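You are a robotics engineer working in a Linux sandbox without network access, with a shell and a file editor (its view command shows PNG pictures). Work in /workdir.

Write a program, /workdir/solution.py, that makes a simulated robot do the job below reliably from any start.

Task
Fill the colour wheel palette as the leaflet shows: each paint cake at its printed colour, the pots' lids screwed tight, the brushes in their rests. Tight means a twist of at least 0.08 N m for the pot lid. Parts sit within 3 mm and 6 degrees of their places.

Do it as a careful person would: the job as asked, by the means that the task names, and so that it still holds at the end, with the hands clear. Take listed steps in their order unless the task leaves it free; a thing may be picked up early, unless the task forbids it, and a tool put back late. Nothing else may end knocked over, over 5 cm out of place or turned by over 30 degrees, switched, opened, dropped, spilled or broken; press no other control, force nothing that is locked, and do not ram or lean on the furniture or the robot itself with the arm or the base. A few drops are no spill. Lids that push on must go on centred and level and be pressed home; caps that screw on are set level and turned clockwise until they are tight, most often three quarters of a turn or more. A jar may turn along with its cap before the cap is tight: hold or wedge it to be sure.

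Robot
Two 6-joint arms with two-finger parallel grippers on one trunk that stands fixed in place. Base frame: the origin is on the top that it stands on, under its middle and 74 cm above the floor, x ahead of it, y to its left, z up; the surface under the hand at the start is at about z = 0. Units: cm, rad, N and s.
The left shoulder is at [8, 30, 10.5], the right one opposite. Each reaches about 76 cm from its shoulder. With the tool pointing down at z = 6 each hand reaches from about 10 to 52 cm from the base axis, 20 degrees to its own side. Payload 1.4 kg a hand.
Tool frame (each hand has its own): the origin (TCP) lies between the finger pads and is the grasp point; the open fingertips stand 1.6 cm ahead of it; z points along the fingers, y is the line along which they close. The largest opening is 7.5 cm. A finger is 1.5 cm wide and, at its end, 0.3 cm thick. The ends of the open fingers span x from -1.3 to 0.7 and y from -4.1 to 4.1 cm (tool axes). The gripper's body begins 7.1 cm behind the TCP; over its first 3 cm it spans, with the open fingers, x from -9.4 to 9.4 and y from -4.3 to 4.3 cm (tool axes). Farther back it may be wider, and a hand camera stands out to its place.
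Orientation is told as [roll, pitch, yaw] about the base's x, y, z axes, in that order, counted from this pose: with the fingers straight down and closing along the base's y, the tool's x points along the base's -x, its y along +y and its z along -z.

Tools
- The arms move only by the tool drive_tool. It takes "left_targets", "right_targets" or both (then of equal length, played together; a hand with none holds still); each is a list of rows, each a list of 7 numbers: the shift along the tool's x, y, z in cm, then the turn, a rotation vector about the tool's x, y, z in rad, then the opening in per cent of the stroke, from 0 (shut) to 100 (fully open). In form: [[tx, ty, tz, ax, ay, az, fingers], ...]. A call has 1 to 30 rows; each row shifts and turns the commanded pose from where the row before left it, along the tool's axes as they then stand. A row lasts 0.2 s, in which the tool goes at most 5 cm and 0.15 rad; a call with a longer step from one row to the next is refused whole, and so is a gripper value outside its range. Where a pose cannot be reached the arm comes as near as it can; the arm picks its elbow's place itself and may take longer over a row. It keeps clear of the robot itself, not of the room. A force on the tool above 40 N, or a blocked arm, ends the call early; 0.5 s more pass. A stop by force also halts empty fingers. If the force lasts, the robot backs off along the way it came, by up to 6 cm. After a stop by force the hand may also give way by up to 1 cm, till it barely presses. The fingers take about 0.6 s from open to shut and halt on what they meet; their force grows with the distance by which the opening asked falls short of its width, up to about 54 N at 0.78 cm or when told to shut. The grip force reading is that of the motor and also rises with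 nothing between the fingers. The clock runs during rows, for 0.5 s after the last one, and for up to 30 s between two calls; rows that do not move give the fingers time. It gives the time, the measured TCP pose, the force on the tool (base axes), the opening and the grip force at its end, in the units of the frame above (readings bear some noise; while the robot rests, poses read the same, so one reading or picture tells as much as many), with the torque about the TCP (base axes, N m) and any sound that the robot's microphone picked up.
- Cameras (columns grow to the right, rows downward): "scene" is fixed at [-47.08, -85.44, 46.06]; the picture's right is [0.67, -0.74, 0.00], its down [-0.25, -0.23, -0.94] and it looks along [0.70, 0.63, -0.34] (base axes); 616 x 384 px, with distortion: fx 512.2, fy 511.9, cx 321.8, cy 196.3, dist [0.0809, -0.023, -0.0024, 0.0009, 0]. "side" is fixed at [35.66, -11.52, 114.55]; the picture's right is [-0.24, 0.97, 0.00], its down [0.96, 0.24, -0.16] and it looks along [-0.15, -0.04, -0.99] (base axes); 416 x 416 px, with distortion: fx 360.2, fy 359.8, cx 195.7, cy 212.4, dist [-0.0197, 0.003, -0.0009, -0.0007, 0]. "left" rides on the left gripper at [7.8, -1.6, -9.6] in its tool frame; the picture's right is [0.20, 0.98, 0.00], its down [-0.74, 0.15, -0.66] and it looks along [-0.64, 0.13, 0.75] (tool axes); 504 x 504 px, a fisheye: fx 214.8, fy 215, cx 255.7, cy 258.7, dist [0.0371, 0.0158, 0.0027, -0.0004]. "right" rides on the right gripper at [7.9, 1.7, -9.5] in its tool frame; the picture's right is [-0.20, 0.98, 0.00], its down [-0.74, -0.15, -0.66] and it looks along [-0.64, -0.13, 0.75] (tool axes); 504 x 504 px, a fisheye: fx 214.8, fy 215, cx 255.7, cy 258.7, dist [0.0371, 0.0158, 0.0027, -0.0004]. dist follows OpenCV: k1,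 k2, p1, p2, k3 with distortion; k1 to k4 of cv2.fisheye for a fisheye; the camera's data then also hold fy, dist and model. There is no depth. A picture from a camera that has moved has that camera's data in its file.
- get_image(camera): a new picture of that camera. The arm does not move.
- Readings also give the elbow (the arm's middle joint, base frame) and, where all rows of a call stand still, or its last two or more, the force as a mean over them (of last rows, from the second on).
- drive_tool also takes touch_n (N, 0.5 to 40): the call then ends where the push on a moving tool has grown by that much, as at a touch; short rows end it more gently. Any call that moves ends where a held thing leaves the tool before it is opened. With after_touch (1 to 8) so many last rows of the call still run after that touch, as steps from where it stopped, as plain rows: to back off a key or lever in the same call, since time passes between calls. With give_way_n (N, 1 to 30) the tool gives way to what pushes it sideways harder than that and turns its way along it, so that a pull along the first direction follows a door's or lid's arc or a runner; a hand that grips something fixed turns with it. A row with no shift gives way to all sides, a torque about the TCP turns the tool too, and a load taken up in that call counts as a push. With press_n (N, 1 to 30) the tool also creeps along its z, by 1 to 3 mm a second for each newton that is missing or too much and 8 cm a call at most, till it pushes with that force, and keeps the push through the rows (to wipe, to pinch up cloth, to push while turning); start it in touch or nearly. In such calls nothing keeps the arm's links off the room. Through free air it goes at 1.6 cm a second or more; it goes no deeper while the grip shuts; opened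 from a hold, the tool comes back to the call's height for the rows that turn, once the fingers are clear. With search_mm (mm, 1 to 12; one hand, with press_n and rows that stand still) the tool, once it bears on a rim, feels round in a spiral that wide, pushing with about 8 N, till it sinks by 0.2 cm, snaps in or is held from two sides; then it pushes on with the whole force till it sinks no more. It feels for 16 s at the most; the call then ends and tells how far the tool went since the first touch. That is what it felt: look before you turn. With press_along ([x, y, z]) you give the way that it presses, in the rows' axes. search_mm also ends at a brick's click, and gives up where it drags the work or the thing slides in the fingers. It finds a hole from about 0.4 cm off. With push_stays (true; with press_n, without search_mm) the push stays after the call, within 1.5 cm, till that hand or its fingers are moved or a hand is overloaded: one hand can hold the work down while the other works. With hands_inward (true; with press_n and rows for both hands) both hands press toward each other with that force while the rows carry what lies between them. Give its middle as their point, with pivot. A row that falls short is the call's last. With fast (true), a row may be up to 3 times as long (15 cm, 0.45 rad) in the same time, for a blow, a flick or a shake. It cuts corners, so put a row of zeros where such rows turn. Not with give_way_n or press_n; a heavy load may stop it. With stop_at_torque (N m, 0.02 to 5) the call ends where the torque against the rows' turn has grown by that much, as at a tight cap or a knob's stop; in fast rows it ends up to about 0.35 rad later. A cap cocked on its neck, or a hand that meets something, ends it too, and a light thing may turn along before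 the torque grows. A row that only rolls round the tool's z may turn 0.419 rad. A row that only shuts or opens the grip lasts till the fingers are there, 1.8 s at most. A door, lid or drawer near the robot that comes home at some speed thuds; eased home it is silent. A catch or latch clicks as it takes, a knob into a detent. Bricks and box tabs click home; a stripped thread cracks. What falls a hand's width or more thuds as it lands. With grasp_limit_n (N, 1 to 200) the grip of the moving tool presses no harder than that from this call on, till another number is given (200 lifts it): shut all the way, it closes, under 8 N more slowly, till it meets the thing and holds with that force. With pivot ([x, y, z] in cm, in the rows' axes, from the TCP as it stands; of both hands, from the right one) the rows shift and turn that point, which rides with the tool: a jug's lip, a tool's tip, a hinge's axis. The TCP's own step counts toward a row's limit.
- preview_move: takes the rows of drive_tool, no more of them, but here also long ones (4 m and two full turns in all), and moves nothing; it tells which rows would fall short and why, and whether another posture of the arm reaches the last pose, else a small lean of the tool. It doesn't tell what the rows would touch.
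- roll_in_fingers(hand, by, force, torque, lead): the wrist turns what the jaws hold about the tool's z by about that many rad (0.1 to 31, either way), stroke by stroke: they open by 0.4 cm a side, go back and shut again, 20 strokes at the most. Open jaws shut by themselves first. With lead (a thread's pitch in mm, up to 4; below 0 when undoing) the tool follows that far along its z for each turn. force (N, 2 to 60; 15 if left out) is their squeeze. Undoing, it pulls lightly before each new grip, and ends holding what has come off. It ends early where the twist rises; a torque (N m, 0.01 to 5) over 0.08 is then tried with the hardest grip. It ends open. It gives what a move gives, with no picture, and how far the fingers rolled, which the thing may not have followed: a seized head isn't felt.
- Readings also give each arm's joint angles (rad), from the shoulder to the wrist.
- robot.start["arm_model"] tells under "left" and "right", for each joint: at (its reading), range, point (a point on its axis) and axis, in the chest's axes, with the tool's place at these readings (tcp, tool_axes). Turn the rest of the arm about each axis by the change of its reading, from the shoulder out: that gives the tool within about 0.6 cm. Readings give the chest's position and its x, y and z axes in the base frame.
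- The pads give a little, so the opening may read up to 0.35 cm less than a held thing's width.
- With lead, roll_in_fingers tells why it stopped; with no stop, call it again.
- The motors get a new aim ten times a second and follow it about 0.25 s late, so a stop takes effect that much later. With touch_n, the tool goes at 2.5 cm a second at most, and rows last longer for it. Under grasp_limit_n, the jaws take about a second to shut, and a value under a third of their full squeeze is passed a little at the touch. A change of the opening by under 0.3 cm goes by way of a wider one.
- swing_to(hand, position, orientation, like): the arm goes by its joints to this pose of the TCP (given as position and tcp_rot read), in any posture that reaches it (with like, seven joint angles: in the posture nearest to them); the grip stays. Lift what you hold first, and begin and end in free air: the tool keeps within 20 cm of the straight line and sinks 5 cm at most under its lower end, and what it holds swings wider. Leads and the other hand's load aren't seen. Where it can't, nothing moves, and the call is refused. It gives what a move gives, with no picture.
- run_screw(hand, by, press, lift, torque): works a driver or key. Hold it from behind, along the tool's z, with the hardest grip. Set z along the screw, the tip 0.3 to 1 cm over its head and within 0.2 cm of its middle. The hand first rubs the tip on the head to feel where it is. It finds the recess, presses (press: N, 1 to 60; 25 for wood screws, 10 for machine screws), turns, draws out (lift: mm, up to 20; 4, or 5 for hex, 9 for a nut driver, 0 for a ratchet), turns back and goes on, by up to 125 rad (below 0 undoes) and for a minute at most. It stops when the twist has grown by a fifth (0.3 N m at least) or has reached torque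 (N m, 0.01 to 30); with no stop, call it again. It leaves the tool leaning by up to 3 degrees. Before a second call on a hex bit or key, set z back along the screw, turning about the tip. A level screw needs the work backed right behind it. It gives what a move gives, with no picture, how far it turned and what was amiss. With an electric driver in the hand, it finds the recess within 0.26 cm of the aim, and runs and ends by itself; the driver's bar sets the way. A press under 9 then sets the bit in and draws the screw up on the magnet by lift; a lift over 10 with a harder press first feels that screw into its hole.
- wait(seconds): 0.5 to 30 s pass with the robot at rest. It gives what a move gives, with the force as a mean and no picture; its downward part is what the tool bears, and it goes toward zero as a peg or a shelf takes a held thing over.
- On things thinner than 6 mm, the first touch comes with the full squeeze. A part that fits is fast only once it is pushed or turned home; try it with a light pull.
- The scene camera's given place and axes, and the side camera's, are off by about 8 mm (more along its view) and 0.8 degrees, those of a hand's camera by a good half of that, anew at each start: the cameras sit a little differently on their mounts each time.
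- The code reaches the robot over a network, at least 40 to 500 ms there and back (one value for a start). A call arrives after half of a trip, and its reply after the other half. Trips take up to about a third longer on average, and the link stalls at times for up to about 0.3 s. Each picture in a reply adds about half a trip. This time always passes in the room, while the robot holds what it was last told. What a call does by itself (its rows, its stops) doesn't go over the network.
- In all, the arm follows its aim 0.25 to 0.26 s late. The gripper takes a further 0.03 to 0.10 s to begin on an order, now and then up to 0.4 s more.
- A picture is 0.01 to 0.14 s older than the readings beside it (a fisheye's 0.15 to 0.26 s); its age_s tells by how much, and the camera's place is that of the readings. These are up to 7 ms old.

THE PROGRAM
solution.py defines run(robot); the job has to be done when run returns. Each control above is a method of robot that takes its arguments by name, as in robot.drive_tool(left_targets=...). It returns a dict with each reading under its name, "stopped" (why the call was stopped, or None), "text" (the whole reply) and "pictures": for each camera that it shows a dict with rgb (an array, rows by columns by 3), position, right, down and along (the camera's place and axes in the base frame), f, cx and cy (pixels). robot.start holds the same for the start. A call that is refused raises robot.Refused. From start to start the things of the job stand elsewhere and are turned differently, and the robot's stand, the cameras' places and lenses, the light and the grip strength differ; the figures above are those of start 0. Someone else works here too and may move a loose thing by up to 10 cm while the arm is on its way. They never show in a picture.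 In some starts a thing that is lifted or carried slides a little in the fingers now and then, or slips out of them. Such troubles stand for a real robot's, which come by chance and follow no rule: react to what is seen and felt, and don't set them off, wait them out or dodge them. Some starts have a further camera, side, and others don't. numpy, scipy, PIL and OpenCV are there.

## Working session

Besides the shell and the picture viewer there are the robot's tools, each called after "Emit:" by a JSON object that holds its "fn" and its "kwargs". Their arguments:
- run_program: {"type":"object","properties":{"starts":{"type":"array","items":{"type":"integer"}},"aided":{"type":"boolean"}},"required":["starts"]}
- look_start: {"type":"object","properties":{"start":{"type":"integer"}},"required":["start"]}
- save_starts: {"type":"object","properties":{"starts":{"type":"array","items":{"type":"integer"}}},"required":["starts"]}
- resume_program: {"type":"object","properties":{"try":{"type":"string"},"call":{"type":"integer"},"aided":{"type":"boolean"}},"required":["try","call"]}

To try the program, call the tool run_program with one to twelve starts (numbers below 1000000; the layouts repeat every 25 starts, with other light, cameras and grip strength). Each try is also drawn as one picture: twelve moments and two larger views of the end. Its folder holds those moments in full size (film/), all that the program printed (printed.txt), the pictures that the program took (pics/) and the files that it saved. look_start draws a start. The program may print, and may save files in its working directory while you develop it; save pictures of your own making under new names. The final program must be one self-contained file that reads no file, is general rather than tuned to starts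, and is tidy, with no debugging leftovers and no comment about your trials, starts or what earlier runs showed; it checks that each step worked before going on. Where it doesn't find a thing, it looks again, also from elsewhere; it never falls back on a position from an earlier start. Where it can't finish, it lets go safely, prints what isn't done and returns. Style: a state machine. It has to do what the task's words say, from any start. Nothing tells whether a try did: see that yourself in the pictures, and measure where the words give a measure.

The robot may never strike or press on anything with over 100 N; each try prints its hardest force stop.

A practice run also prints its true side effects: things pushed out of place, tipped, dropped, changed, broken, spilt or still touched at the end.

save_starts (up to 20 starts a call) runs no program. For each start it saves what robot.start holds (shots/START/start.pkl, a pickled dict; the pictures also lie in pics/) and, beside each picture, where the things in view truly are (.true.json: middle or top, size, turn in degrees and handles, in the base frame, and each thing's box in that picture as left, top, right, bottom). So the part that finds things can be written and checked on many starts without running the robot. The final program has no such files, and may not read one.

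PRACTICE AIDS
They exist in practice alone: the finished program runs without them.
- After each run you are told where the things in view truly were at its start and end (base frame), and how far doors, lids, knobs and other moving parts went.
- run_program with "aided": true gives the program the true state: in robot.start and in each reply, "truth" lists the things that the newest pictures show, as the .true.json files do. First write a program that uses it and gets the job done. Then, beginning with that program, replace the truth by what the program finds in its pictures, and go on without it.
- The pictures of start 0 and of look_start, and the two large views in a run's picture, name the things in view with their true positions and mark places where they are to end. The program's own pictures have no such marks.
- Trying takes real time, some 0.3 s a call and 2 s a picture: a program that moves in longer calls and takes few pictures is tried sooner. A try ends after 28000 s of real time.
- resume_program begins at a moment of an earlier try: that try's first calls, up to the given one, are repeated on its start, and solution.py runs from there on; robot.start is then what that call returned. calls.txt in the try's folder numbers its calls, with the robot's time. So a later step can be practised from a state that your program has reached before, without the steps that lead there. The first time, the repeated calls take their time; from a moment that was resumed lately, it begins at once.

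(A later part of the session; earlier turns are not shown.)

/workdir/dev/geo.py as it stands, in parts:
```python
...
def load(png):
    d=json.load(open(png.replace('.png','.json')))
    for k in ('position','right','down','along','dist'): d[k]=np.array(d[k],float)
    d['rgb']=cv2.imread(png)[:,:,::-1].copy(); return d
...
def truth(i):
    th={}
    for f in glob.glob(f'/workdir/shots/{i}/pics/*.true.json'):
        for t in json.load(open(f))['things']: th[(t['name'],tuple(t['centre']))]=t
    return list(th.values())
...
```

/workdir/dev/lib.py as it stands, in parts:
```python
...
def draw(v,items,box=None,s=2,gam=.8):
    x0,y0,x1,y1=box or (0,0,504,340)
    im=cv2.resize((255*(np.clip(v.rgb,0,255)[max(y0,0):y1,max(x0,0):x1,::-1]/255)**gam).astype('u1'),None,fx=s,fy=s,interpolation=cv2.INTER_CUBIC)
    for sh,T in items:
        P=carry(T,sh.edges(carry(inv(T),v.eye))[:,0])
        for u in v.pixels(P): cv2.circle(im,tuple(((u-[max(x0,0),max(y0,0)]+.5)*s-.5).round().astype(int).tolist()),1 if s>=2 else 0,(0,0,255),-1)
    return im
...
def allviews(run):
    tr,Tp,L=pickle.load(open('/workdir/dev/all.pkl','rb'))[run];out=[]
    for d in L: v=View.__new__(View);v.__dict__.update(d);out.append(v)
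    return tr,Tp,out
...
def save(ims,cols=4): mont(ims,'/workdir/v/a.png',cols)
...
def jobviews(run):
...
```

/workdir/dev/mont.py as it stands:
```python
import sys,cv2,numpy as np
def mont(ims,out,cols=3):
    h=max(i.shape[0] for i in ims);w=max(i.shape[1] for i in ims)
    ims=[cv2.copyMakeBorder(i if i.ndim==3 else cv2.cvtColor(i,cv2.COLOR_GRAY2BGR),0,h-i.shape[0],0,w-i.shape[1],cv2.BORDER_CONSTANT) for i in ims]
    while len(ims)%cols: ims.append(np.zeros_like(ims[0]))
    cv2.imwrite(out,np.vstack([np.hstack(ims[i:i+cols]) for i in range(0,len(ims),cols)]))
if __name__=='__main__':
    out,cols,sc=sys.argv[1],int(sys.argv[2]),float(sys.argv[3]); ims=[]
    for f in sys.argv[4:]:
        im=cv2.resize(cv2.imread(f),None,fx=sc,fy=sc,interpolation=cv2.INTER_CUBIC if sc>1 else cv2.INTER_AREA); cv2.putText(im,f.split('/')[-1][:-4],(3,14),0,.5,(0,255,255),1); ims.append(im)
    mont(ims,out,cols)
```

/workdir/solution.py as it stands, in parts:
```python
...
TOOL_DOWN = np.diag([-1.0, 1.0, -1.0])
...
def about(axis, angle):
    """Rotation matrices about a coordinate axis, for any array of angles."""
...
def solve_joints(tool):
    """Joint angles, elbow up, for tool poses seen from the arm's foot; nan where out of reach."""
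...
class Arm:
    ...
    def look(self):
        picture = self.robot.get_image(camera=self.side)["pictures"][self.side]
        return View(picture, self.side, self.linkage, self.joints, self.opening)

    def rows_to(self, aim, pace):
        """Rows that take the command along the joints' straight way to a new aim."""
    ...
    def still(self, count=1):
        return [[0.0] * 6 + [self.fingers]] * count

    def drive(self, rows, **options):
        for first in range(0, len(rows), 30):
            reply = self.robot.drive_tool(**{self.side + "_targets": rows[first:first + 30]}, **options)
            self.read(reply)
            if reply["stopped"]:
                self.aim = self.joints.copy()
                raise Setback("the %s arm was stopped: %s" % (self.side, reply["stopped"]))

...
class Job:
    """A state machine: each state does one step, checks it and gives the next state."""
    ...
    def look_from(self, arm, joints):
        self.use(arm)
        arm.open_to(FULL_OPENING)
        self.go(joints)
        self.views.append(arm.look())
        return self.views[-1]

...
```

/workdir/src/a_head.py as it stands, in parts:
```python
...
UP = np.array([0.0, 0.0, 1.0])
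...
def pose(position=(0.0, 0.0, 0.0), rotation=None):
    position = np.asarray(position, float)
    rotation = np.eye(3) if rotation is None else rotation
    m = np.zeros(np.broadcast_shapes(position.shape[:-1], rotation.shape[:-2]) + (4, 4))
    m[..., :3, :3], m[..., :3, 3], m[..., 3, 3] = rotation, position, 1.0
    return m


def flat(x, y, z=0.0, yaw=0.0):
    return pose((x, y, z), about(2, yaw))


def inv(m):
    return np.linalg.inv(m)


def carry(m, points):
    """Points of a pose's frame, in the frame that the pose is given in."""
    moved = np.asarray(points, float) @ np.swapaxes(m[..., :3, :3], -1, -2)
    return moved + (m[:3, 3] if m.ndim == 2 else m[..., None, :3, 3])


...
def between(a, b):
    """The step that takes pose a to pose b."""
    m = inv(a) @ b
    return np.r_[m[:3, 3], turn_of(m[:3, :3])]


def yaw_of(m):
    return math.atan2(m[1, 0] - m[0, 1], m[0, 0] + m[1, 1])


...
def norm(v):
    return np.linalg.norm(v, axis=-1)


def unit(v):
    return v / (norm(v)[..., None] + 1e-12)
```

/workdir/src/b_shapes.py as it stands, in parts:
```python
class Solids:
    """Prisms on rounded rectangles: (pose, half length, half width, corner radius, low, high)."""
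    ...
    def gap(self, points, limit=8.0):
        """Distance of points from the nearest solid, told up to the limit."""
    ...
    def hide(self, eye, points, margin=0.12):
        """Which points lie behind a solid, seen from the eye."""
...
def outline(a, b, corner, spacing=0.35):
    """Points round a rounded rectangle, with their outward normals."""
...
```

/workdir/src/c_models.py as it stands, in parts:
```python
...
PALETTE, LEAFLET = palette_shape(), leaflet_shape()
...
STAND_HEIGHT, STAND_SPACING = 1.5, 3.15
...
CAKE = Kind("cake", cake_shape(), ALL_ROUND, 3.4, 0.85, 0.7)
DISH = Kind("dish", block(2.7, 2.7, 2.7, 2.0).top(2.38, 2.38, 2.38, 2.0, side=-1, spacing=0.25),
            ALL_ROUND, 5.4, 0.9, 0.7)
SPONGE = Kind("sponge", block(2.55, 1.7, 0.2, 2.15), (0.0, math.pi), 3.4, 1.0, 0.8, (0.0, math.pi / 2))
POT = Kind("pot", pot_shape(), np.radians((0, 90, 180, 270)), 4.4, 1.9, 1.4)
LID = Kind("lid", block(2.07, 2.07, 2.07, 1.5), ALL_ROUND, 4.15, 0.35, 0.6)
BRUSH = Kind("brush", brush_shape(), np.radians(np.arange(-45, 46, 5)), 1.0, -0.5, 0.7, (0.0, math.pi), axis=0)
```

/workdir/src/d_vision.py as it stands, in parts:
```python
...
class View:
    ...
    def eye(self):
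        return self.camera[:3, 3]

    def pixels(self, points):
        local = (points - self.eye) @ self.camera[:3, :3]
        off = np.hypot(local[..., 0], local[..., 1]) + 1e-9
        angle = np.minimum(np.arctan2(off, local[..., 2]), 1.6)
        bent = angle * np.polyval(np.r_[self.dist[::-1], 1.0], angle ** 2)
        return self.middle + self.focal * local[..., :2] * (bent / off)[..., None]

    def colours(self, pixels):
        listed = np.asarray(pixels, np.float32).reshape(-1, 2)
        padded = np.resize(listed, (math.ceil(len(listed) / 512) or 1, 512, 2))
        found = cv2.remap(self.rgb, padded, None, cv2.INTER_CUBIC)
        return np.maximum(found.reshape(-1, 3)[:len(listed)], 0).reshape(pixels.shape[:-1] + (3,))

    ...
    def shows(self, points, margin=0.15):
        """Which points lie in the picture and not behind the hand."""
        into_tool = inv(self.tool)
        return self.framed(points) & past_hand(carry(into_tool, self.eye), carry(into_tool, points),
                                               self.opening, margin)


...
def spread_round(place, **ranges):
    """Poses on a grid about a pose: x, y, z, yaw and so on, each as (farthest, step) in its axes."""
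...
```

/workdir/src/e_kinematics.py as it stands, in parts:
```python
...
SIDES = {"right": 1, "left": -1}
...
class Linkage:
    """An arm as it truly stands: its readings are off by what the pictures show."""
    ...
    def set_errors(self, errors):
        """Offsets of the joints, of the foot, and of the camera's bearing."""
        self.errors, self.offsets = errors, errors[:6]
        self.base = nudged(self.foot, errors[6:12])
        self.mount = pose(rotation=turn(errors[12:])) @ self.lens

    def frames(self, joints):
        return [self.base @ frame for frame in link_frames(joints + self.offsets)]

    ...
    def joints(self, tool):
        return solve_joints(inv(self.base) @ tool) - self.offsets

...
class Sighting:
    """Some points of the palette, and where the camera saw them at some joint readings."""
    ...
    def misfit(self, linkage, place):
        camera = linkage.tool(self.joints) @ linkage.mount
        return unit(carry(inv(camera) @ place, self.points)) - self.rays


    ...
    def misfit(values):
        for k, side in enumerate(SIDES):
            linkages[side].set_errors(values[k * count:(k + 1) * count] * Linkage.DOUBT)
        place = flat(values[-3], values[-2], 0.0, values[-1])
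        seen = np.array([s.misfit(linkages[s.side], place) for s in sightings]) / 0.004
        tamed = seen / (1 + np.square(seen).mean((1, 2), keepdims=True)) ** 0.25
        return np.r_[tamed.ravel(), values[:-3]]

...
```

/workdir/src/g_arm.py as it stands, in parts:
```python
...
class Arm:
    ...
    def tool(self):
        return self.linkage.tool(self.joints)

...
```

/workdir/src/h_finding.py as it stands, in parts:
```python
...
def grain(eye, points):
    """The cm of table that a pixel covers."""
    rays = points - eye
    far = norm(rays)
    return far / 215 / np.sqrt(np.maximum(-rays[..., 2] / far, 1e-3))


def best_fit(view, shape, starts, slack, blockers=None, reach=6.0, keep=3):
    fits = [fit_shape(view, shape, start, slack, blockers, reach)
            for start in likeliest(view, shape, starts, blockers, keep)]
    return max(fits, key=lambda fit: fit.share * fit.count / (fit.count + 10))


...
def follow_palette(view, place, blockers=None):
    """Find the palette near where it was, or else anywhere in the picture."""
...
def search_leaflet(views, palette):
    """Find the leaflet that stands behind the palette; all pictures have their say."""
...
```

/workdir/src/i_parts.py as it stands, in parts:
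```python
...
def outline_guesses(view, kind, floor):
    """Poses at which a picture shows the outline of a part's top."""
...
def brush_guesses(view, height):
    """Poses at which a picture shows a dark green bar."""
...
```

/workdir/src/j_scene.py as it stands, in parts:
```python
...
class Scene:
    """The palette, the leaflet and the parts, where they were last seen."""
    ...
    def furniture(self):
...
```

```bash
cd /workdir; cat >> src/i_parts.py <<'E'


def refit(view, kind, place, blockers, rough=False):
    """Fit a part that rests at about the given pose."""
    if kind is BRUSH:
        starts = spread_round(place, x=(4.0, 0.25), yaw=(0.05, 0.025)) if rough else place[None]
        ends = [starts, starts @ flat(0, 0, 0, math.pi)][:1 + rough]
        return max([best_fit(view, kind.shape, s, [1.0, 0.4, 0.1, 0.001, 0.01, 0.08], blockers, 4.0, 1) for s in ends],
                   key=lambda fit: fit.share + bristle_sign(view, fit.place))
    starts = spread_round(place, yaw=(0.8, 0.1)) if rough and kind is POT else place[None]
    return best_fit(view, kind.shape, starts, [0.5, 0.5, 0.1, 0.01, 0.01, 0.001 if kind.round else 0.2], blockers, 4.0, 1)


def bristle_sign(view, place):
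    """How much less green a brush is at its ferrule than at the like place of its other end."""
    points = carry(place, np.outer(np.linspace(5.6, 8.0, 7), (1, 0, 0)) * np.array([1, -1])[:, None, None])
    red, green, _ = np.moveaxis(np.log(view.colours(view.pixels(points)) + 12), -1, 0)
    tint = np.where(view.shows(points), green - red, 0.08).mean(1)
    return tint[1] - tint[0]


def colour_of(view, kind, place, blockers):
    """The log of a part's colour over that of the table round it."""
    if kind is BRUSH:
        face = np.outer(np.linspace(-6, 4.5, 22), (1, 0, 0))
    else:
        radii, height = ((1.9, 2.05), 3.6) if kind is POT else ((0.4, 0.8, 1.15), kind.height)
        face = np.concatenate([outline(r, r, r)[0] for r in radii]) + height * UP
    ground = np.concatenate([outline(r, r, r, 0.8)[0] for r in kind.width / 2 + np.array([2.0, 3.0, 4.5])])
    face, ground = carry(place, face), ground + place[:3, 3] * (1, 1, 0)
    face, ground = face[view.shows(face)], ground[view.shows(ground, 0.4) & ~blockers.hide(view.eye, ground, 0.3)]
    ground = view.colours(view.pixels(ground)) + 8
    ground = ground[(ground[:, 0] > 1.08 * ground[:, 1]) & (ground[:, 1] > 1.05 * ground[:, 2])]
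    if len(face) < 8 or len(ground) < 8:
        return None
    return np.log(np.median(view.colours(view.pixels(face)) + 8, 0) / np.median(ground, 0))


class Spot:
    """A part that was seen somewhere."""

    def __init__(self, kind, fit, colour, grain):
        self.kind, self.place, self.share, self.colour, self.grain = kind, fit.place, fit.share, colour, grain
        self.count = fit.count

    @property
    def middle(self):
        return carry(self.place, self.kind.middle)


def detect(view, blockers):
    """All parts that a picture shows standing on the table."""
    guesses = [(kind, place) for kind in (CAKE, LID, POT, DISH, SPONGE) for place in outline_guesses(view, kind, 0.0)]
    guesses += [(BRUSH, place) for place in brush_guesses(view, STAND_HEIGHT)]
    spots = []
    for kind, place in guesses:
        middle = carry(place, kind.middle)[None]
        if blockers.gap(middle)[0] < 1.0 or blockers.hide(view.eye, middle + 0.8 * UP)[0]:
            continue
        fit = refit(view, kind, place, blockers, True)
        colour = colour_of(view, kind, fit.place, blockers) if fit.share > 0.5 and fit.count > 30 else None
        if colour is not None:
            spots.append(Spot(kind, fit, colour, grain(view.eye, middle[0])))
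    return spots
E
cat > dev/d1.py <<'E'
from lib import *
from multiprocessing import Pool
RUNS=['007_start0','007_start2','007_start20','008_start1','008_start9','008_start11','008_start17','008_start19','005_start0','005_start10','005_start4','005_start5','006_start25']
def one(run):
    out=[]
    if run[:3] in('005','006'):
        _,Tp,V=allviews([k for k in pickle.load(open('all.pkl','rb')) if k.endswith(run)][0]);sc=Scene();sc.palette=Tp;sc.leaflet=search_leaflet(V,Tp)
    else: sc,V,K,tr=jobviews(run)
    F=Solids(sc.furniture());t=time.time()
    for iv,v in enumerate(V):
        for s in detect(v,F): out.append((run,iv,s.kind.name,s.place,s.share,s.count,s.grain,s.colour,v.eye))
    print(run,len(V),len(out),round(time.time()-t));return out
if __name__=='__main__':
    pickle.dump(sum(Pool(2).map(one,RUNS,1),[]),open('det.pkl','wb'))
E
cd dev; OMP_NUM_THREADS=1 python d1.py
cat > d2.py <<'E'
from lib import *
D=pickle.load(open('det.pkl','rb'))
import collections
S=collections.defaultdict(list)
for run,iv,k,P,sh,n,g,c,e in D:
    tr=geo.truth(int(run.split('start')[1]))
    t=min(tr,key=lambda t:norm(np.array(t['centre'][:2])-P[:2,3]));d=norm(np.array(t['centre'][:2])-P[:2,3])
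    name=t['name'] if d<3.5 else 'none'
    if sh>.68 or k=='brush': S[k,name].append(np.r_[sh,n,c.mean(),c[0]-c[1],c[2]-c[1]])
for k in sorted(S):
    a=np.array(S[k]);print(k,len(a),'share',np.percentile(a[:,0],[5,50]).round(2),'n',np.median(a[:,1]),*[np.percentile(a[:,j],[0,10,50,90,100]).round(2) for j in (2,3,4)])
E
python d2.py
```

```text
007_start0 28 80 40
007_start20 31 76 47
008_start11 18 50 26
008_start19 20 59 28
005_start10 22 94 29
005_start5 22 57 27
007_start2 32 96 44
008_start1 21 57 31
008_start9 20 50 28
008_start17 18 55 25
005_start0 22 68 29
005_start4 22 69 26
006_start25 21 63 21
('brush', 'none') 103 share [0.54 0.81] n 72.0 [-0.72 -0.5  -0.08  0.26  0.59] [-0.74 -0.65 -0.52 -0.38 -0.27] [-0.14  0.03  0.1   0.17  0.21]
('cake', 'black paint cake') 22 share [0.76 0.91] n 67.0 [-0.96 -0.91 -0.83 -0.72 -0.69] [-0.17 -0.16 -0.14 -0.13 -0.12] [0.24 0.26 0.28 0.29 0.3 ]
('cake', 'blue paint cake') 24 share [0.73 0.89] n 66.0 [-0.66 -0.51 -0.35 -0.3  -0.26] [-0.51 -0.49 -0.48 -0.46 -0.45] [0.91 0.92 0.95 0.97 0.98]
('cake', 'brown paint cake') 23 share [0.88 0.95] n 71.0 [-0.87 -0.69 -0.57 -0.47 -0.35] [0.18 0.18 0.21 0.22 0.23] [-0.09 -0.01  0.01  0.03  0.05]
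('cake', 'green paint cake') 13 share [0.85 0.92] n 67.0 [-0.82 -0.56 -0.47 -0.4  -0.38] [-0.92 -0.9  -0.89 -0.88 -0.4 ] [-0.48 -0.47 -0.44 -0.43  0.38]
('cake', 'grey paint cake') 30 share [0.84 0.92] n 65.0 [-0.56 -0.19 -0.04  0.07  0.15] [-0.18 -0.17 -0.15 -0.14 -0.13] [0.25 0.26 0.27 0.29 0.31]
('cake', 'mixing dish') 2 share [0.7  0.71] n 54.0 [0.31 0.32 0.35 0.37 0.38] [-0.13 -0.13 -0.12 -0.1  -0.1 ] [0.18 0.18 0.18 0.18 0.18]
('cake', 'none') 15 share [0.7  0.81] n 62.0 [-0.83 -0.77 -0.65 -0.59 -0.58] [-0.6  -0.52 -0.41 -0.39 -0.39] [0.37 0.4  0.44 0.61 0.74]
('cake', 'orange paint cake') 58 share [0.76 0.93] n 67.5 [-0.43 -0.31 -0.21 -0.11  0.03] [0.47 0.49 0.51 0.53 0.56] [-0.59 -0.56 -0.52 -0.48 -0.46]
('cake', 'pink paint cake') 14 share [0.74 0.98] n 72.5 [-0.49 -0.03  0.02  0.11  0.12] [0.32 0.7  0.73 0.74 0.74] [0.35 0.7  0.72 0.74 0.76]
('cake', 'purple paint cake') 7 share [0.87 0.94] n 68.0 [-0.5  -0.46 -0.29 -0.2  -0.09] [0.26 0.26 0.26 0.27 0.27] [0.95 0.97 0.99 1.01 1.01]
('cake', 'red paint cake') 22 share [0.78 0.97] n 67.0 [-0.72 -0.52 -0.45 -0.36 -0.32] [0.98 0.98 1.   1.03 1.06] [0.18 0.19 0.22 0.23 0.24]
('cake', 'teal paint cake') 15 share [0.78 0.92] n 70.0 [-0.5  -0.43 -0.27 -0.18 -0.15] [-1.13 -1.12 -1.1  -1.08 -1.08] [0.26 0.27 0.29 0.32 0.33]
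('cake', 'water pot') 21 share [0.69 0.86] n 60.0 [-1.22 -0.8  -0.71 -0.48 -0.45] [-0.44 -0.42 -0.39 -0.32 -0.28] [0.27 0.31 0.38 0.43 0.45]
('cake', 'white paint cake') 63 share [0.83 0.95] n 73.0 [0.35 0.45 0.56 0.64 0.71] [-0.19 -0.17 -0.16 -0.14 -0.13] [0.2  0.23 0.26 0.27 0.29]
('cake', 'yellow paint cake') 27 share [0.78 0.94] n 70.0 [-0.21 -0.08 -0.    0.07  0.09] [-0.02 -0.01  0.01  0.02  0.05] [-1.2  -1.15 -1.08 -1.02 -0.99]
('dish', 'mixing dish') 19 share [0.75 0.91] n 129.0 [-0.15 -0.06  0.25  0.33  0.4 ] [-0.14 -0.14 -0.13 -0.12 -0.1 ] [0.16 0.17 0.2  0.23 0.24]
('lid', 'brown paint cake') 1 share [0.76 0.76] n 41.0 [-0.89 -0.89 -0.89 -0.89 -0.89] [0.21 0.21 0.21 0.21 0.21] [-0.01 -0.01 -0.01 -0.01 -0.01]
('lid', 'green paint cake') 2 share [0.72 0.73] n 48.5 [-0.84 -0.8  -0.65 -0.49 -0.46] [-0.88 -0.83 -0.64 -0.44 -0.4 ] [-0.42 -0.35 -0.04  0.27  0.35]
('lid', 'grey paint cake') 4 share [0.68 0.69] n 43.5 [-0.43 -0.36 -0.15 -0.06 -0.04] [-0.18 -0.18 -0.16 -0.13 -0.13] [0.27 0.27 0.27 0.28 0.28]
('lid', 'none') 68 share [0.7  0.79] n 65.0 [-0.85 -0.65 -0.59 -0.39  0.46] [-0.61 -0.59 -0.54 -0.36 -0.09] [0.17 0.44 0.7  0.74 0.75]
('lid', 'orange paint cake') 1 share [0.7 0.7] n 33.0 [-0.04 -0.04 -0.04 -0.04 -0.04] [0.52 0.52 0.52 0.52 0.52] [-0.51 -0.51 -0.51 -0.51 -0.51]
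('lid', 'red paint cake') 1 share [0.74 0.74] n 31.0 [-0.3 -0.3 -0.3 -0.3 -0.3] [0.99 0.99 0.99 0.99 0.99] [0.17 0.17 0.17 0.17 0.17]
('lid', 'water pot') 5 share [0.69 0.78] n 43.0 [-0.9  -0.84 -0.65 -0.58 -0.58] [-0.41 -0.41 -0.4  -0.39 -0.38] [0.35 0.35 0.41 0.44 0.44]
('lid', 'white paint cake') 4 share [0.69 0.69] n 42.5 [0.4  0.42 0.54 0.65 0.67] [-0.19 -0.18 -0.16 -0.14 -0.14] [0.23 0.23 0.25 0.27 0.28]
('pot', 'none') 1 share [0.82 0.82] n 165.0 [0.02 0.02 0.02 0.02 0.02] [-0.27 -0.27 -0.27 -0.27 -0.27] [0.32 0.32 0.32 0.32 0.32]
('pot', 'water pot') 37 share [0.82 0.91] n 174.0 [-0.3  -0.02  0.13  0.22  0.29] [-0.33 -0.33 -0.31 -0.28 -0.23] [0.27 0.29 0.34 0.36 0.38]
('sponge', 'none') 16 share [0.72 0.86] n 89.0 [-1.13 -0.7   0.06  0.12  0.17] [-0.31 -0.11  0.01  0.04  0.04] [-0.47 -0.42 -0.35  0.12  0.36]
('sponge', 'water pot') 2 share [0.68 0.7 ] n 64.5 [-0.16 -0.14 -0.09 -0.05 -0.03] [-0.34 -0.34 -0.33 -0.32 -0.32] [0.34 0.35 0.35 0.35 0.35]
```

```bash
cd /workdir/dev; cat > c1.py <<'E'
from lib import *
ims=[]
for run in ['008_start1','008_start9','008_start11','008_start19']:
    sc,V,K,tr=jobviews(run);print(run)
    for i,v in enumerate(V):
        f=follow_palette(v,sc.palette)
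        if f is None: continue
        s=Sighting(v,f.place);m=np.sqrt((s.misfit(K[v.side],sc.palette)**2).sum(1).mean())*215
        if m>1.5:
            print(i,v.side,round(m,1),round(f.share,2),f.count,v.joints.round(2),between(sc.palette,f.place).round(3),v.pic['age_s'])
            ims.append(draw(v,[(PALETTE,sc.palette)],s=1))
save(ims[:8],4)
E
python c1.py
```

```text
008_start1
0 right 2.5 0.59 652 [ 0.51 -0.15  1.85  1.24 -0.02  0.  ] [-0.281  0.375 -0.033  0.002 -0.006 -0.009] 0.207
1 right 1.5 0.63 694 [ 0.14 -0.13  1.84  1.24  0.    0.02] [-0.035 -0.043 -0.283 -0.005 -0.012 -0.001] 0.212
3 right 4.6 0.66 509 [-0.3  -0.14  1.82  1.24  0.02  0.02] [-0.026 -0.515 -0.501 -0.012 -0.008 -0.   ] 0.218
8 right 1.8 0.7 552 [0.58 0.3  1.6  1.02 0.31 1.78] [ 0.093 -0.058  0.097 -0.021 -0.001 -0.015] 0.204
12 left 3.1 0.71 768 [-1.11  0.39  1.24  1.14 -0.04  1.45] [-0.352 -0.015 -0.336 -0.011  0.003  0.005] 0.182
008_start9
0 right 1.7 0.77 793 [ 0.51 -0.14  1.84  1.25  0.    0.  ] [-0.057 -0.235 -0.047 -0.009  0.003  0.002] 0.206
3 right 1.7 0.78 722 [ 0.45 -0.49  2.39  0.66  0.26  1.48] [-0.135 -0.074 -0.034 -0.005  0.007  0.007] 0.189
7 left 3.1 0.59 617 [-0.91  0.11  1.69  0.66  0.24 -0.77] [-0.247 -0.259 -0.327 -0.007  0.004 -0.005] 0.2
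12 left 2.5 0.68 721 [-1.22  0.2   1.66  0.85 -0.07  1.58] [-0.308 -0.013 -0.144 -0.004  0.004  0.005] 0.211
008_start11
4 right 2.4 0.82 809 [ 0.01 -0.44  2.28  0.61 -0.45  1.26] [-0.002  0.245 -0.045  0.009 -0.016  0.016] 0.228
7 left 2.5 0.8 744 [-0.88  0.86  0.72  1.4  -0.27 -0.14] [-0.215 -0.075  0.023 -0.002  0.008 -0.016] 0.22
8 left 1.9 0.85 879 [-1.4   0.37  1.44  1.45 -0.31  1.26] [-0.146  0.069 -0.096  0.005  0.005 -0.013] 0.202
10 left 1.8 0.79 820 [-1.01  0.43  1.47  0.91  0.03  1.02] [ 0.041 -0.112  0.003 -0.01  -0.003  0.008] 0.223
008_start19
0 right 3.6 0.73 750 [ 0.5  -0.13  1.83  1.25 -0.01 -0.  ] [-0.39  -0.193 -0.23  -0.01   0.01  -0.006] 0.226
4 right 5.6 0.94 748 [-0.23  0.21  1.54  1.14 -0.25  1.17] [ 0.322 -0.762 -0.236 -0.01  -0.003 -0.001] 0.225
6 left 2.5 0.72 768 [-0.64  0.44  1.51  0.74  0.29 -0.45] [-0.06   0.292  0.049  0.01  -0.004  0.004] 0.19
7 left 1.6 0.77 777 [-0.92  0.86  0.48  1.28 -0.1   0.65] [-0.11   0.044 -0.127  0.002  0.006 -0.01 ] 0.202
9 left 5.2 0.79 783 [-1.1   0.53  1.26  1.08  0.12  1.35] [ 0.095 -0.603 -0.262 -0.019 -0.005 -0.007] 0.22
10 left 2.8 0.85 832 [-1.26  0.68  1.15  1.07 -0.27  1.18] [-0.202  0.236  0.127  0.007 -0.008  0.009] 0.204
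11 left 2.2 0.7 710 [-1.18  0.44  1.48  0.8  -0.17  0.55] [-0.118  0.121  0.016 -0.007 -0.014  0.011] 0.215
19 right 7.2 0.69 135 [-0.46  0.86  0.63  1.38  0.14 -1.13] [ 0.195 -1.116 -0.755  0.    -0.005  0.003] 0.228
```

View /workdir/v/a.png

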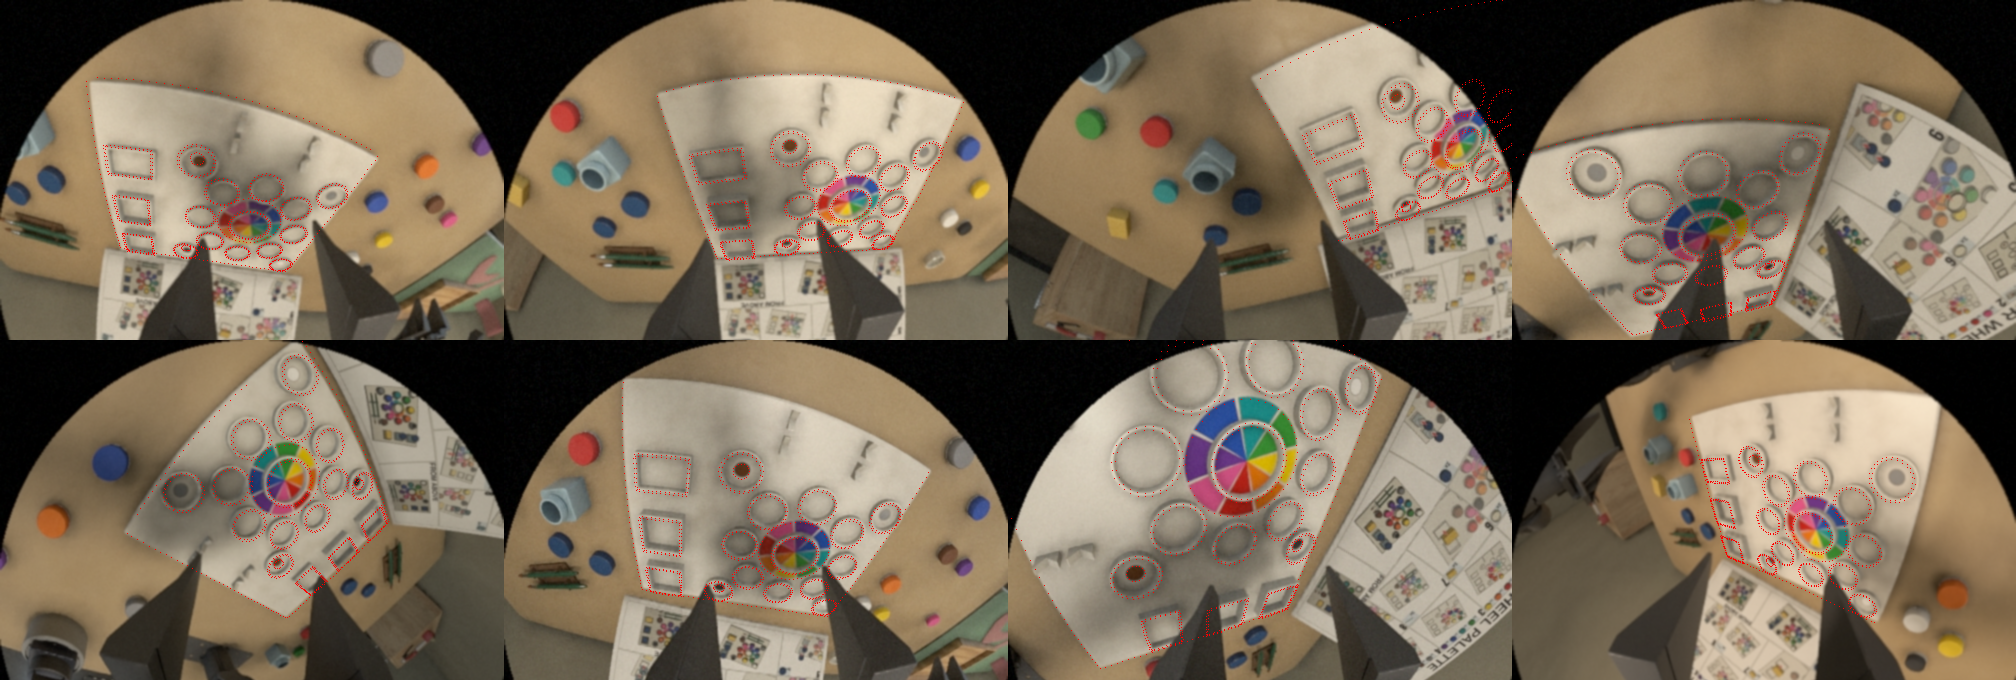

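```bash
cd /workdir/dev; cat > c2.py <<'E'
from lib import *
out=[]
for run in ['007_start0','007_start2','007_start20','008_start1','008_start9','008_start11','008_start17','008_start19']:
    sc,V,K,tr=jobviews(run)
    L=pickle.load(open('/workdir/runs/'+run+'/log.pkl','rb'));notes=[];last=None;prev=None
    for n,kw,r in L:
        if n=='note': last=kw
        if n=='drive_tool': prev=(kw,r)
        if n=='get_image': notes.append((last,prev))
    for i,v in enumerate(V):
        f=follow_palette(v,sc.palette)
        if f is None or f.count<350: continue
        out.append(dict(run=run,i=i,side=v.side,s=Sighting(v,f.place),note=notes[i][0],rows=notes[i][1][0],lens=K[v.side].lens,pal=sc.palette,age=v.pic['age_s'],share=f.share))
for o in out: o['s']=o['s'].__dict__
pickle.dump(out,open('sight.pkl','wb'))
E
python c2.py; cat > c3.py <<'E'
from lib import *
D=pickle.load(open('sight.pkl','rb'))
def sense(n):
    P=np.r_[[n['q0']],n['path']];s=np.zeros(6);d=np.zeros(6)
    for a,b in zip(P,P[1:]):
        s=np.where(abs(b-a)>.02,np.sign(b-a),s);d=b-a
    return s,d
def grav(q):
    K=Linkage('right');K.base=np.eye(4)
    def U(q):
        f=K.frames(q);return .8*carry(f[0],[0,0,15])[2]+.6*carry(f[1],[0,0,14])[2]+.4*carry(f[2],[0,0,5])[2]+.6*carry(f[3],[-2,0,-9])[2]
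    return np.array([(U(q+1e-4*e)-U(q))/1e-4 for e in np.eye(6)])/10
for o in D: o['sense'],o['d']=sense(o['note']);o['g']=grav(o['s']['joints']);o['e']=o['note']['aim']-o['note']['q']
def fit(run,feat,sig):
    O=[o for o in D if o['run']==run];K={s:Linkage(s) for s in SIDES}
    for o in O: K[o['side']].lens=o['lens']
    n=15+6
    def res(x,raw=False):
        for k,s in enumerate(SIDES): K[s].set_errors(x[k*n:k*n+15]*Linkage.DOUBT)
        P=flat(x[-3],x[-2],0,x[-1]);R=[]
        for o in O:
            k=list(SIDES).index(o['side']);q=o['s']['joints']+sig*x[k*n+15:k*n+21]*feat(o)
            R.append(unit(carry(inv(K[o['side']].tool(q)@K[o['side']].mount)@P,o['s']['points']))-o['s']['rays'])
        R=np.array(R)
        return R if raw else np.r_[R.ravel()/.004,x[:-3]]
    x=least_squares(res,np.r_[np.zeros(2*n),O[0]['pal'][:2,3],yaw_of(O[0]['pal'])]).x
    m=np.sqrt((res(x,True)**2).sum(2).mean(1))*215
    return np.sqrt((m**2).mean()),x[15:21]*sig*1000,x[n+15:n+21]*sig*1000,len(O)
for name,feat,sig in [('none',lambda o:0,0),('sense',lambda o:o['sense'],.01),('grav',lambda o:o['g'],.01),('sgrav',lambda o:np.tanh(o['g']*20),.01),('scale',lambda o:o['s']['joints'],.02),('lag',lambda o:o['d']/abs(o['d']).max(),.02)]:
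    print(name)
    for run in sorted({o['run'] for o in D}):
        r=fit(run,feat,sig);print('  ',run,r[3],round(r[0],2),r[1].round(0),r[2].round(0))
E
python c3.py
```

```text
Traceback (most recent call last):
  File "/workdir/dev/c3.py", line 13, in <module>
    for o in D: o['sense'],o['d']=sense(o['note']);o['g']=grav(o['s']['joints']);o['e']=o['note']['aim']-o['note']['q']
                                                                                        ~~~~~~~~~^^^^^^^
KeyError: 'aim'
```

```bash
cd /workdir/dev; python - <<'E'
import pickle
D=pickle.load(open('sight.pkl','rb'))
print([(o['run'],list(o['note'] or [])) for o in D[::20]])
E
sed -i "s/;o\['e'\]=o\['note'\]\['aim'\]-o\['note'\]\['q'\]//" c3.py; python c3.py
```

```text
[('007_start0', ['side', 'q0', 'aim0', 'path', 'q']), ('007_start2', ['side', 'q0', 'aim0', 'path', 'q']), ('007_start20', ['side', 'q0', 'aim0', 'path', 'q']), ('008_start9', ['side', 'q0', 'aim0', 'path', 'q', 'aim', 'pace']), ('008_start11', ['side', 'q0', 'aim0', 'path', 'q', 'aim', 'pace']), ('008_start19', ['side', 'q0', 'aim0', 'path', 'q', 'aim', 'pace'])]
none
   007_start0 14 0.75 [ 0.  0. -0. -0. -0. -0.] [-0. -0. -0.  0. -0. -0.]
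   007_start2 16 1.64 [ 0.  0.  0.  0. -0.  0.] [-0. -0. -0.  0. -0.  0.]
   007_start20 15 1.05 [-0.  0.  0.  0.  0. -0.] [-0.  0.  0.  0. -0. -0.]
   008_start1 13 1.51 [-0.  0. -0. -0. -0. -0.] [-0.  0.  0. -0.  0. -0.]
   008_start11 11 1.5 [-0.  0.  0. -0. -0.  0.] [ 0. -0. -0.  0.  0. -0.]
   008_start17 11 0.65 [ 0. -0. -0.  0. -0. -0.] [-0. -0. -0. -0.  0.  0.]
   008_start19 13 2.3 [-0. -0. -0.  0. -0. -0.] [-0.  0.  0. -0. -0.  0.]
   008_start9 13 1.14 [ 0.  0. -0. -0. -0.  0.] [ 0. -0.  0.  0. -0.  0.]
sense
   007_start0 14 0.54 [-2.  1.  1. -1. -1. -2.] [-2. -0. -1. -2. -3. -3.]
   007_start2 16 0.7 [-1.  3.  1. -2. -6. -8.] [-3. -1.  2. -3. -1. -8.]
   007_start20 15 0.61 [-1. -1. -0. -3. -1. -6.] [-1.  1. -2. -3. -1. -5.]
   008_start1 13 0.77 [-0.  3.  2. -5. -5. -6.] [-2.  1.  6.  1. -1. -0.]
   008_start11 11 0.63 [ 0.  3.  1. -6. -5. -6.] [-1. -2. -3. -7. -1. -8.]
   008_start17 11 0.38 [-1.  2.  0. -2. -0. -5.] [-2.  0. -1. -3. -1. -1.]
   008_start19 13 1.17 [ 1.  3. -0. -9. -8. -7.] [  1.  -3.  -7. -10.  -6.  -8.]
   008_start9 13 0.72 [-1. -2. -1.  3.  3. -1.] [-1.  2.  3.  8. -2.  2.]
grav
   007_start0 14 0.65 [-0. -0. -6. -3. -2. -5.] [-0.  1. -2. -1.  8. -9.]
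   007_start2 16 1.4 [ 0.  1. -2. -7. -8. -9.] [  0.  -2. -14.   2.   0. -39.]
   007_start20 15 0.89 [  0.   0.   5. -12. -19.  -5.] [  0.  -2. -10.   7.  -6.  -6.]
   008_start1 13 1.05 [ -0.  -1.  -4. -18. -43.  -6.] [ -0.  -1.  -9. -38.  -4.  -3.]
   008_start11 11 1.14 [  0.  -1. -10.  -1. -16.   1.] [ -0.  -1.  -8. -22.  -7.  -5.]
   008_start17 11 0.43 [-0. -3. -6. -8.  1. -1.] [ 0. -1. -7. -4. 12.  3.]
   008_start19 13 1.78 [ -0.   2.  -0. -23. -51.   2.] [ -0.  -2.  -3.   6. -68.  -1.]
   008_start9 13 0.96 [-0. -1.  4. -5. 17.  0.] [-0. -1. 14. 16. -4. -1.]
sgrav
   007_start0 14 0.61 [-0.  0. -2.  1.  5. -4.] [-0.  2. -1.  6.  2. -4.]
   007_start2 16 1.43 [-0.  1. -2.  2. -0. -7.] [ -0.  -1.  -4.  -3.   1. -11.]
   007_start20 15 0.91 [-0.  1. -4. -5. -1. -3.] [-0.  1. -3.  1.  0. -4.]
   008_start1 13 1.39 [  0.  -2.  -1.   2.  -7. -10.] [ 0. -3. -3.  6. -3. -0.]
   008_start11 11 1.25 [-0. -2. -3. -4. -1.  1.] [ -0.   0.  -1. -10.   0.  -6.]
   008_start17 11 0.48 [ 0. -5. -1. -3. -1. -2.] [-0. -3. -0.  2.  4.  1.]
   008_start19 13 2.12 [  0.   1.  -6.  -8. -13.  15.] [-0.  3. -3.  0. -3. -2.]
   008_start9 13 1.02 [-0.  4. -0.  1.  7. -1.] [-0. -3. -0. -0. -7.  3.]
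scale
   007_start0 14 0.6 [ -0.   3.   1.  -9. -12.  -2.] [ 4.  6.  4. -4.  2. -2.]
   007_start2 16 0.94 [ -4.   5.   6.  -5. -17.  -4.] [-25. -10. -11. -22. -28.  -6.]
   007_start20 15 0.75 [ -3.  10.   8.  -3. -10.  -2.] [ -8.   2.  -2.  -6. -14.  -3.]
   008_start1 13 0.95 [ -0.  -2.  -2. -27. -31.  -3.] [ -9.   3.   7. -16.   2.   2.]
   008_start11 11 0.94 [  5.  20.   6. -15. -27.   1.] [-17.  -2.  -1. -33. -13.   3.]
   008_start17 11 0.39 [ -0.   9.  -0. -13.   1.   1.] [-1.  6.  2. -9. 12.  2.]
   008_start19 13 1.17 [-14.  13.  15. -10. -46.  11.] [ -8.  34.  19.  18. -75.  -2.]
   008_start9 13 1.03 [-0.  0. -2. -0. 12. -0.] [ 8.  4. -1.  0. 19.  1.]
lag
   007_start0 14 0.55 [-0.  9.  2. -6. -3. -3.] [  6.  -5.  -8. -11.   0.  -4.]
   007_start2 16 0.74 [ -2.   3.  -1. -17. -29.  -9.] [ -6.   1.   3.  -7.  -5. -10.]
   007_start20 15 0.75 [-3. -4. -1. -7. -6. -6.] [ -0.  -7.  -7. -10.  -6.  -6.]
   008_start1 13 0.59 [ -0.   9.   1. -25. -14. -12.] [-3.  6.  9. -1.  3. -2.]
   008_start11 11 0.89 [-1.  7.  6. -6. -5. -9.] [  2.   4.   5. -11.  -5.  -9.]
   008_start17 11 0.36 [-1.  3.  1. -3. -1. -7.] [-1.  3.  2. -3.  3. -2.]
   008_start19 13 0.79 [  0.   8.   7.  -8. -15.  -8.] [  2.   4.   7.   0. -13.  -9.]
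   008_start9 13 0.71 [-2. -7. -6.  0.  3. -1.] [-0.  3.  1.  8. -1.  4.]
```

```bash
cd /workdir; cat > dev/x_play.py <<'E'


def _exp(self):
    arm=self.arm;R=arm.robot
    for pitch,radius,js in ((0.0,26.0,(0,1,2,3,4,5)),(0.55,32.0,(3,4,5))):
        sw=0.35
        q=solve_joints(pose(about(2,sw)@(radius,0,9.0),about(2,sw)@about(1,-pitch)@TOOL_DOWN))
        self.look_from(arm,q); R.wait(seconds=1.0); arm.look()
        for j in js:
            for d in ([.035,.035,-.028,-.008,-.008,-.008,-.008,-.03,.028,.008,.008,.008]):
                aim=arm.aim.copy();aim[j]+=d
                arm.drive(arm.rows_to(aim,1.5)+arm.still(1));R.log.append(('note',dict(j=j,aim=aim,q=arm.joints),None));arm.look()
    return None
Job.find_leaflet=_exp
E
cat src/[a-z]_*.py dev/x_play.py dev/hooks.py > solution.py
```

```text
(no output)
```

Emit:
{"fn": "run_program", "kwargs": {"starts": [19,9]}}

```text
start 19: the program ran to its end; ended at 144 s after 236 calls; force stops 0; side effects: none; picture: runs/009_start19/film.png
truly, at the start (base frame, cm): colour wheel palette middle [35.2, -17.6, 1.3], turned -94.0 degrees; yellow paint cake middle [45.3, 3.9, 0.9], turned -81.0 degrees; orange paint cake middle [39.9, 10.5, 0.9], turned -72.0 degrees; red paint cake middle [20.7, -49.4, 0.9], turned 94.0 degrees; pink paint cake middle [27.4, 17.4, 0.9], turned -78.0 degrees; purple paint cake middle [8.2, 7.0, 0.9], turned 9.0 degrees; blue paint cake middle [22.9, 8.0, 0.9], turned -86.0 degrees; teal paint cake middle [15.4, -40.6, 0.9], turned 179.0 degrees; green paint cake middle [33.3, -65.5, 0.9], turned -122.0 degrees; white paint cake middle [32.3, 5.6, 0.9], turned 93.0 degrees; black paint cake middle [41.9, 19.1, 0.9], turned 42.0 degrees; brown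 paint cake middle [14.7, -0.1, 0.9], turned -87.0 degrees; grey paint cake middle [16.1, 11.4, 0.9], turned -151.0 degrees; mixing dish middle [21.1, 27.4, 1.0], turned 43.0 degrees; water pot middle [25.1, -40.4, 2.5], turned -99.0 degrees; water pot middle [27.6, -51.6, 2.5], turned -103.0 degrees
truly, at the end (base frame, cm): colour wheel palette middle [35.2, -17.6, 1.3], turned -94.0 degrees; yellow paint cake middle [45.3, 3.9, 0.9], turned -81.0 degrees; orange paint cake middle [39.9, 10.5, 0.9], turned -72.0 degrees; red paint cake middle [20.7, -49.4, 0.9], turned 94.0 degrees; pink paint cake middle [27.4, 17.4, 0.9], turned -78.0 degrees; purple paint cake middle [8.2, 7.0, 0.9], turned 9.0 degrees; blue paint cake middle [22.9, 8.0, 0.9], turned -86.0 degrees; teal paint cake middle [15.4, -40.6, 0.9], turned 179.0 degrees; green paint cake middle [33.3, -65.5, 0.9], turned -122.0 degrees; white paint cake middle [32.3, 5.6, 0.9], turned 93.0 degrees; black paint cake middle [41.9, 19.1, 0.9], turned 42.0 degrees; brown paint cake middle [14.7, -0.1, 0.9], turned -87.0 degrees; grey paint cake middle [16.1, 11.4, 0.9], turned -151.0 degrees; mixing dish middle [21.1, 27.4, 1.0], turned 43.0 degrees; water pot middle [25.1, -40.4, 2.5], turned -99.0 degrees; water pot middle [27.6, -51.6, 2.5], turned -103.0 degrees
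real 355 cpu 5 calls 237 pics 118 leaflet False
[1.1 1.2 0.9 4.8 1.3]

start 9: the program ran to its end; ended at 285 s after 236 calls; force stops 0; side effects: none; picture: runs/009_start9/film.png
truly, at the start (base frame, cm): colour wheel palette middle [30.5, -17.9, 1.3], turned -86.0 degrees; yellow paint cake middle [39.9, 10.4, 0.9], turned -74.0 degrees; orange paint cake middle [32.5, 5.7, 0.9], turned 170.0 degrees; red paint cake middle [24.8, -39.8, 0.9], turned -86.0 degrees; pink paint cake middle [37.8, 27.9, 0.9], turned -27.0 degrees; purple paint cake middle [23.2, 18.5, 0.9], turned -94.0 degrees; blue paint cake middle [14.3, 9.3, 0.9], turned 126.0 degrees; teal paint cake middle [15.3, -45.4, 0.9], turned -76.0 degrees; green paint cake middle [24.7, -56.5, 0.9], turned 46.0 degrees; white paint cake middle [39.0, 4.1, 0.9], turned 46.0 degrees; black paint cake middle [47.6, 8.7, 0.9], turned -27.0 degrees; brown paint cake middle [22.9, 11.5, 0.9], turned -72.0 degrees; grey paint cake middle [11.2, -0.3, 0.9], turned -72.0 degrees; mixing dish middle [59.0, 13.3, 1.0], turned 97.0 degrees; water pot middle [31.0, -42.8, 2.5], turned -171.0 degrees; water pot middle [22.8, -48.6, 2.5], turned -53.0 degrees
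truly, at the end (base frame, cm): colour wheel palette middle [30.5, -17.9, 1.3], turned -86.0 degrees; yellow paint cake middle [39.9, 10.4, 0.9], turned -74.0 degrees; orange paint cake middle [32.5, 5.7, 0.9], turned 170.0 degrees; red paint cake middle [24.8, -39.8, 0.9], turned -86.0 degrees; pink paint cake middle [37.8, 27.9, 0.9], turned -27.0 degrees; purple paint cake middle [23.2, 18.5, 0.9], turned -94.0 degrees; blue paint cake middle [14.3, 9.3, 0.9], turned 126.0 degrees; teal paint cake middle [15.3, -45.4, 0.9], turned -76.0 degrees; green paint cake middle [24.7, -56.5, 0.9], turned 46.0 degrees; white paint cake middle [39.0, 4.1, 0.9], turned 46.0 degrees; black paint cake middle [47.6, 8.7, 0.9], turned -27.0 degrees; brown paint cake middle [22.9, 11.5, 0.9], turned -72.0 degrees; grey paint cake middle [11.2, -0.3, 0.9], turned -72.0 degrees; mixing dish middle [59.0, 13.3, 1.0], turned 97.0 degrees; water pot middle [31.0, -42.8, 2.5], turned -171.0 degrees; water pot middle [22.8, -48.6, 2.5], turned -53.0 degrees
real 502 cpu 4 calls 237 pics 118 leaflet False
[0.7 0.4 0.8 1.  1. ]
```

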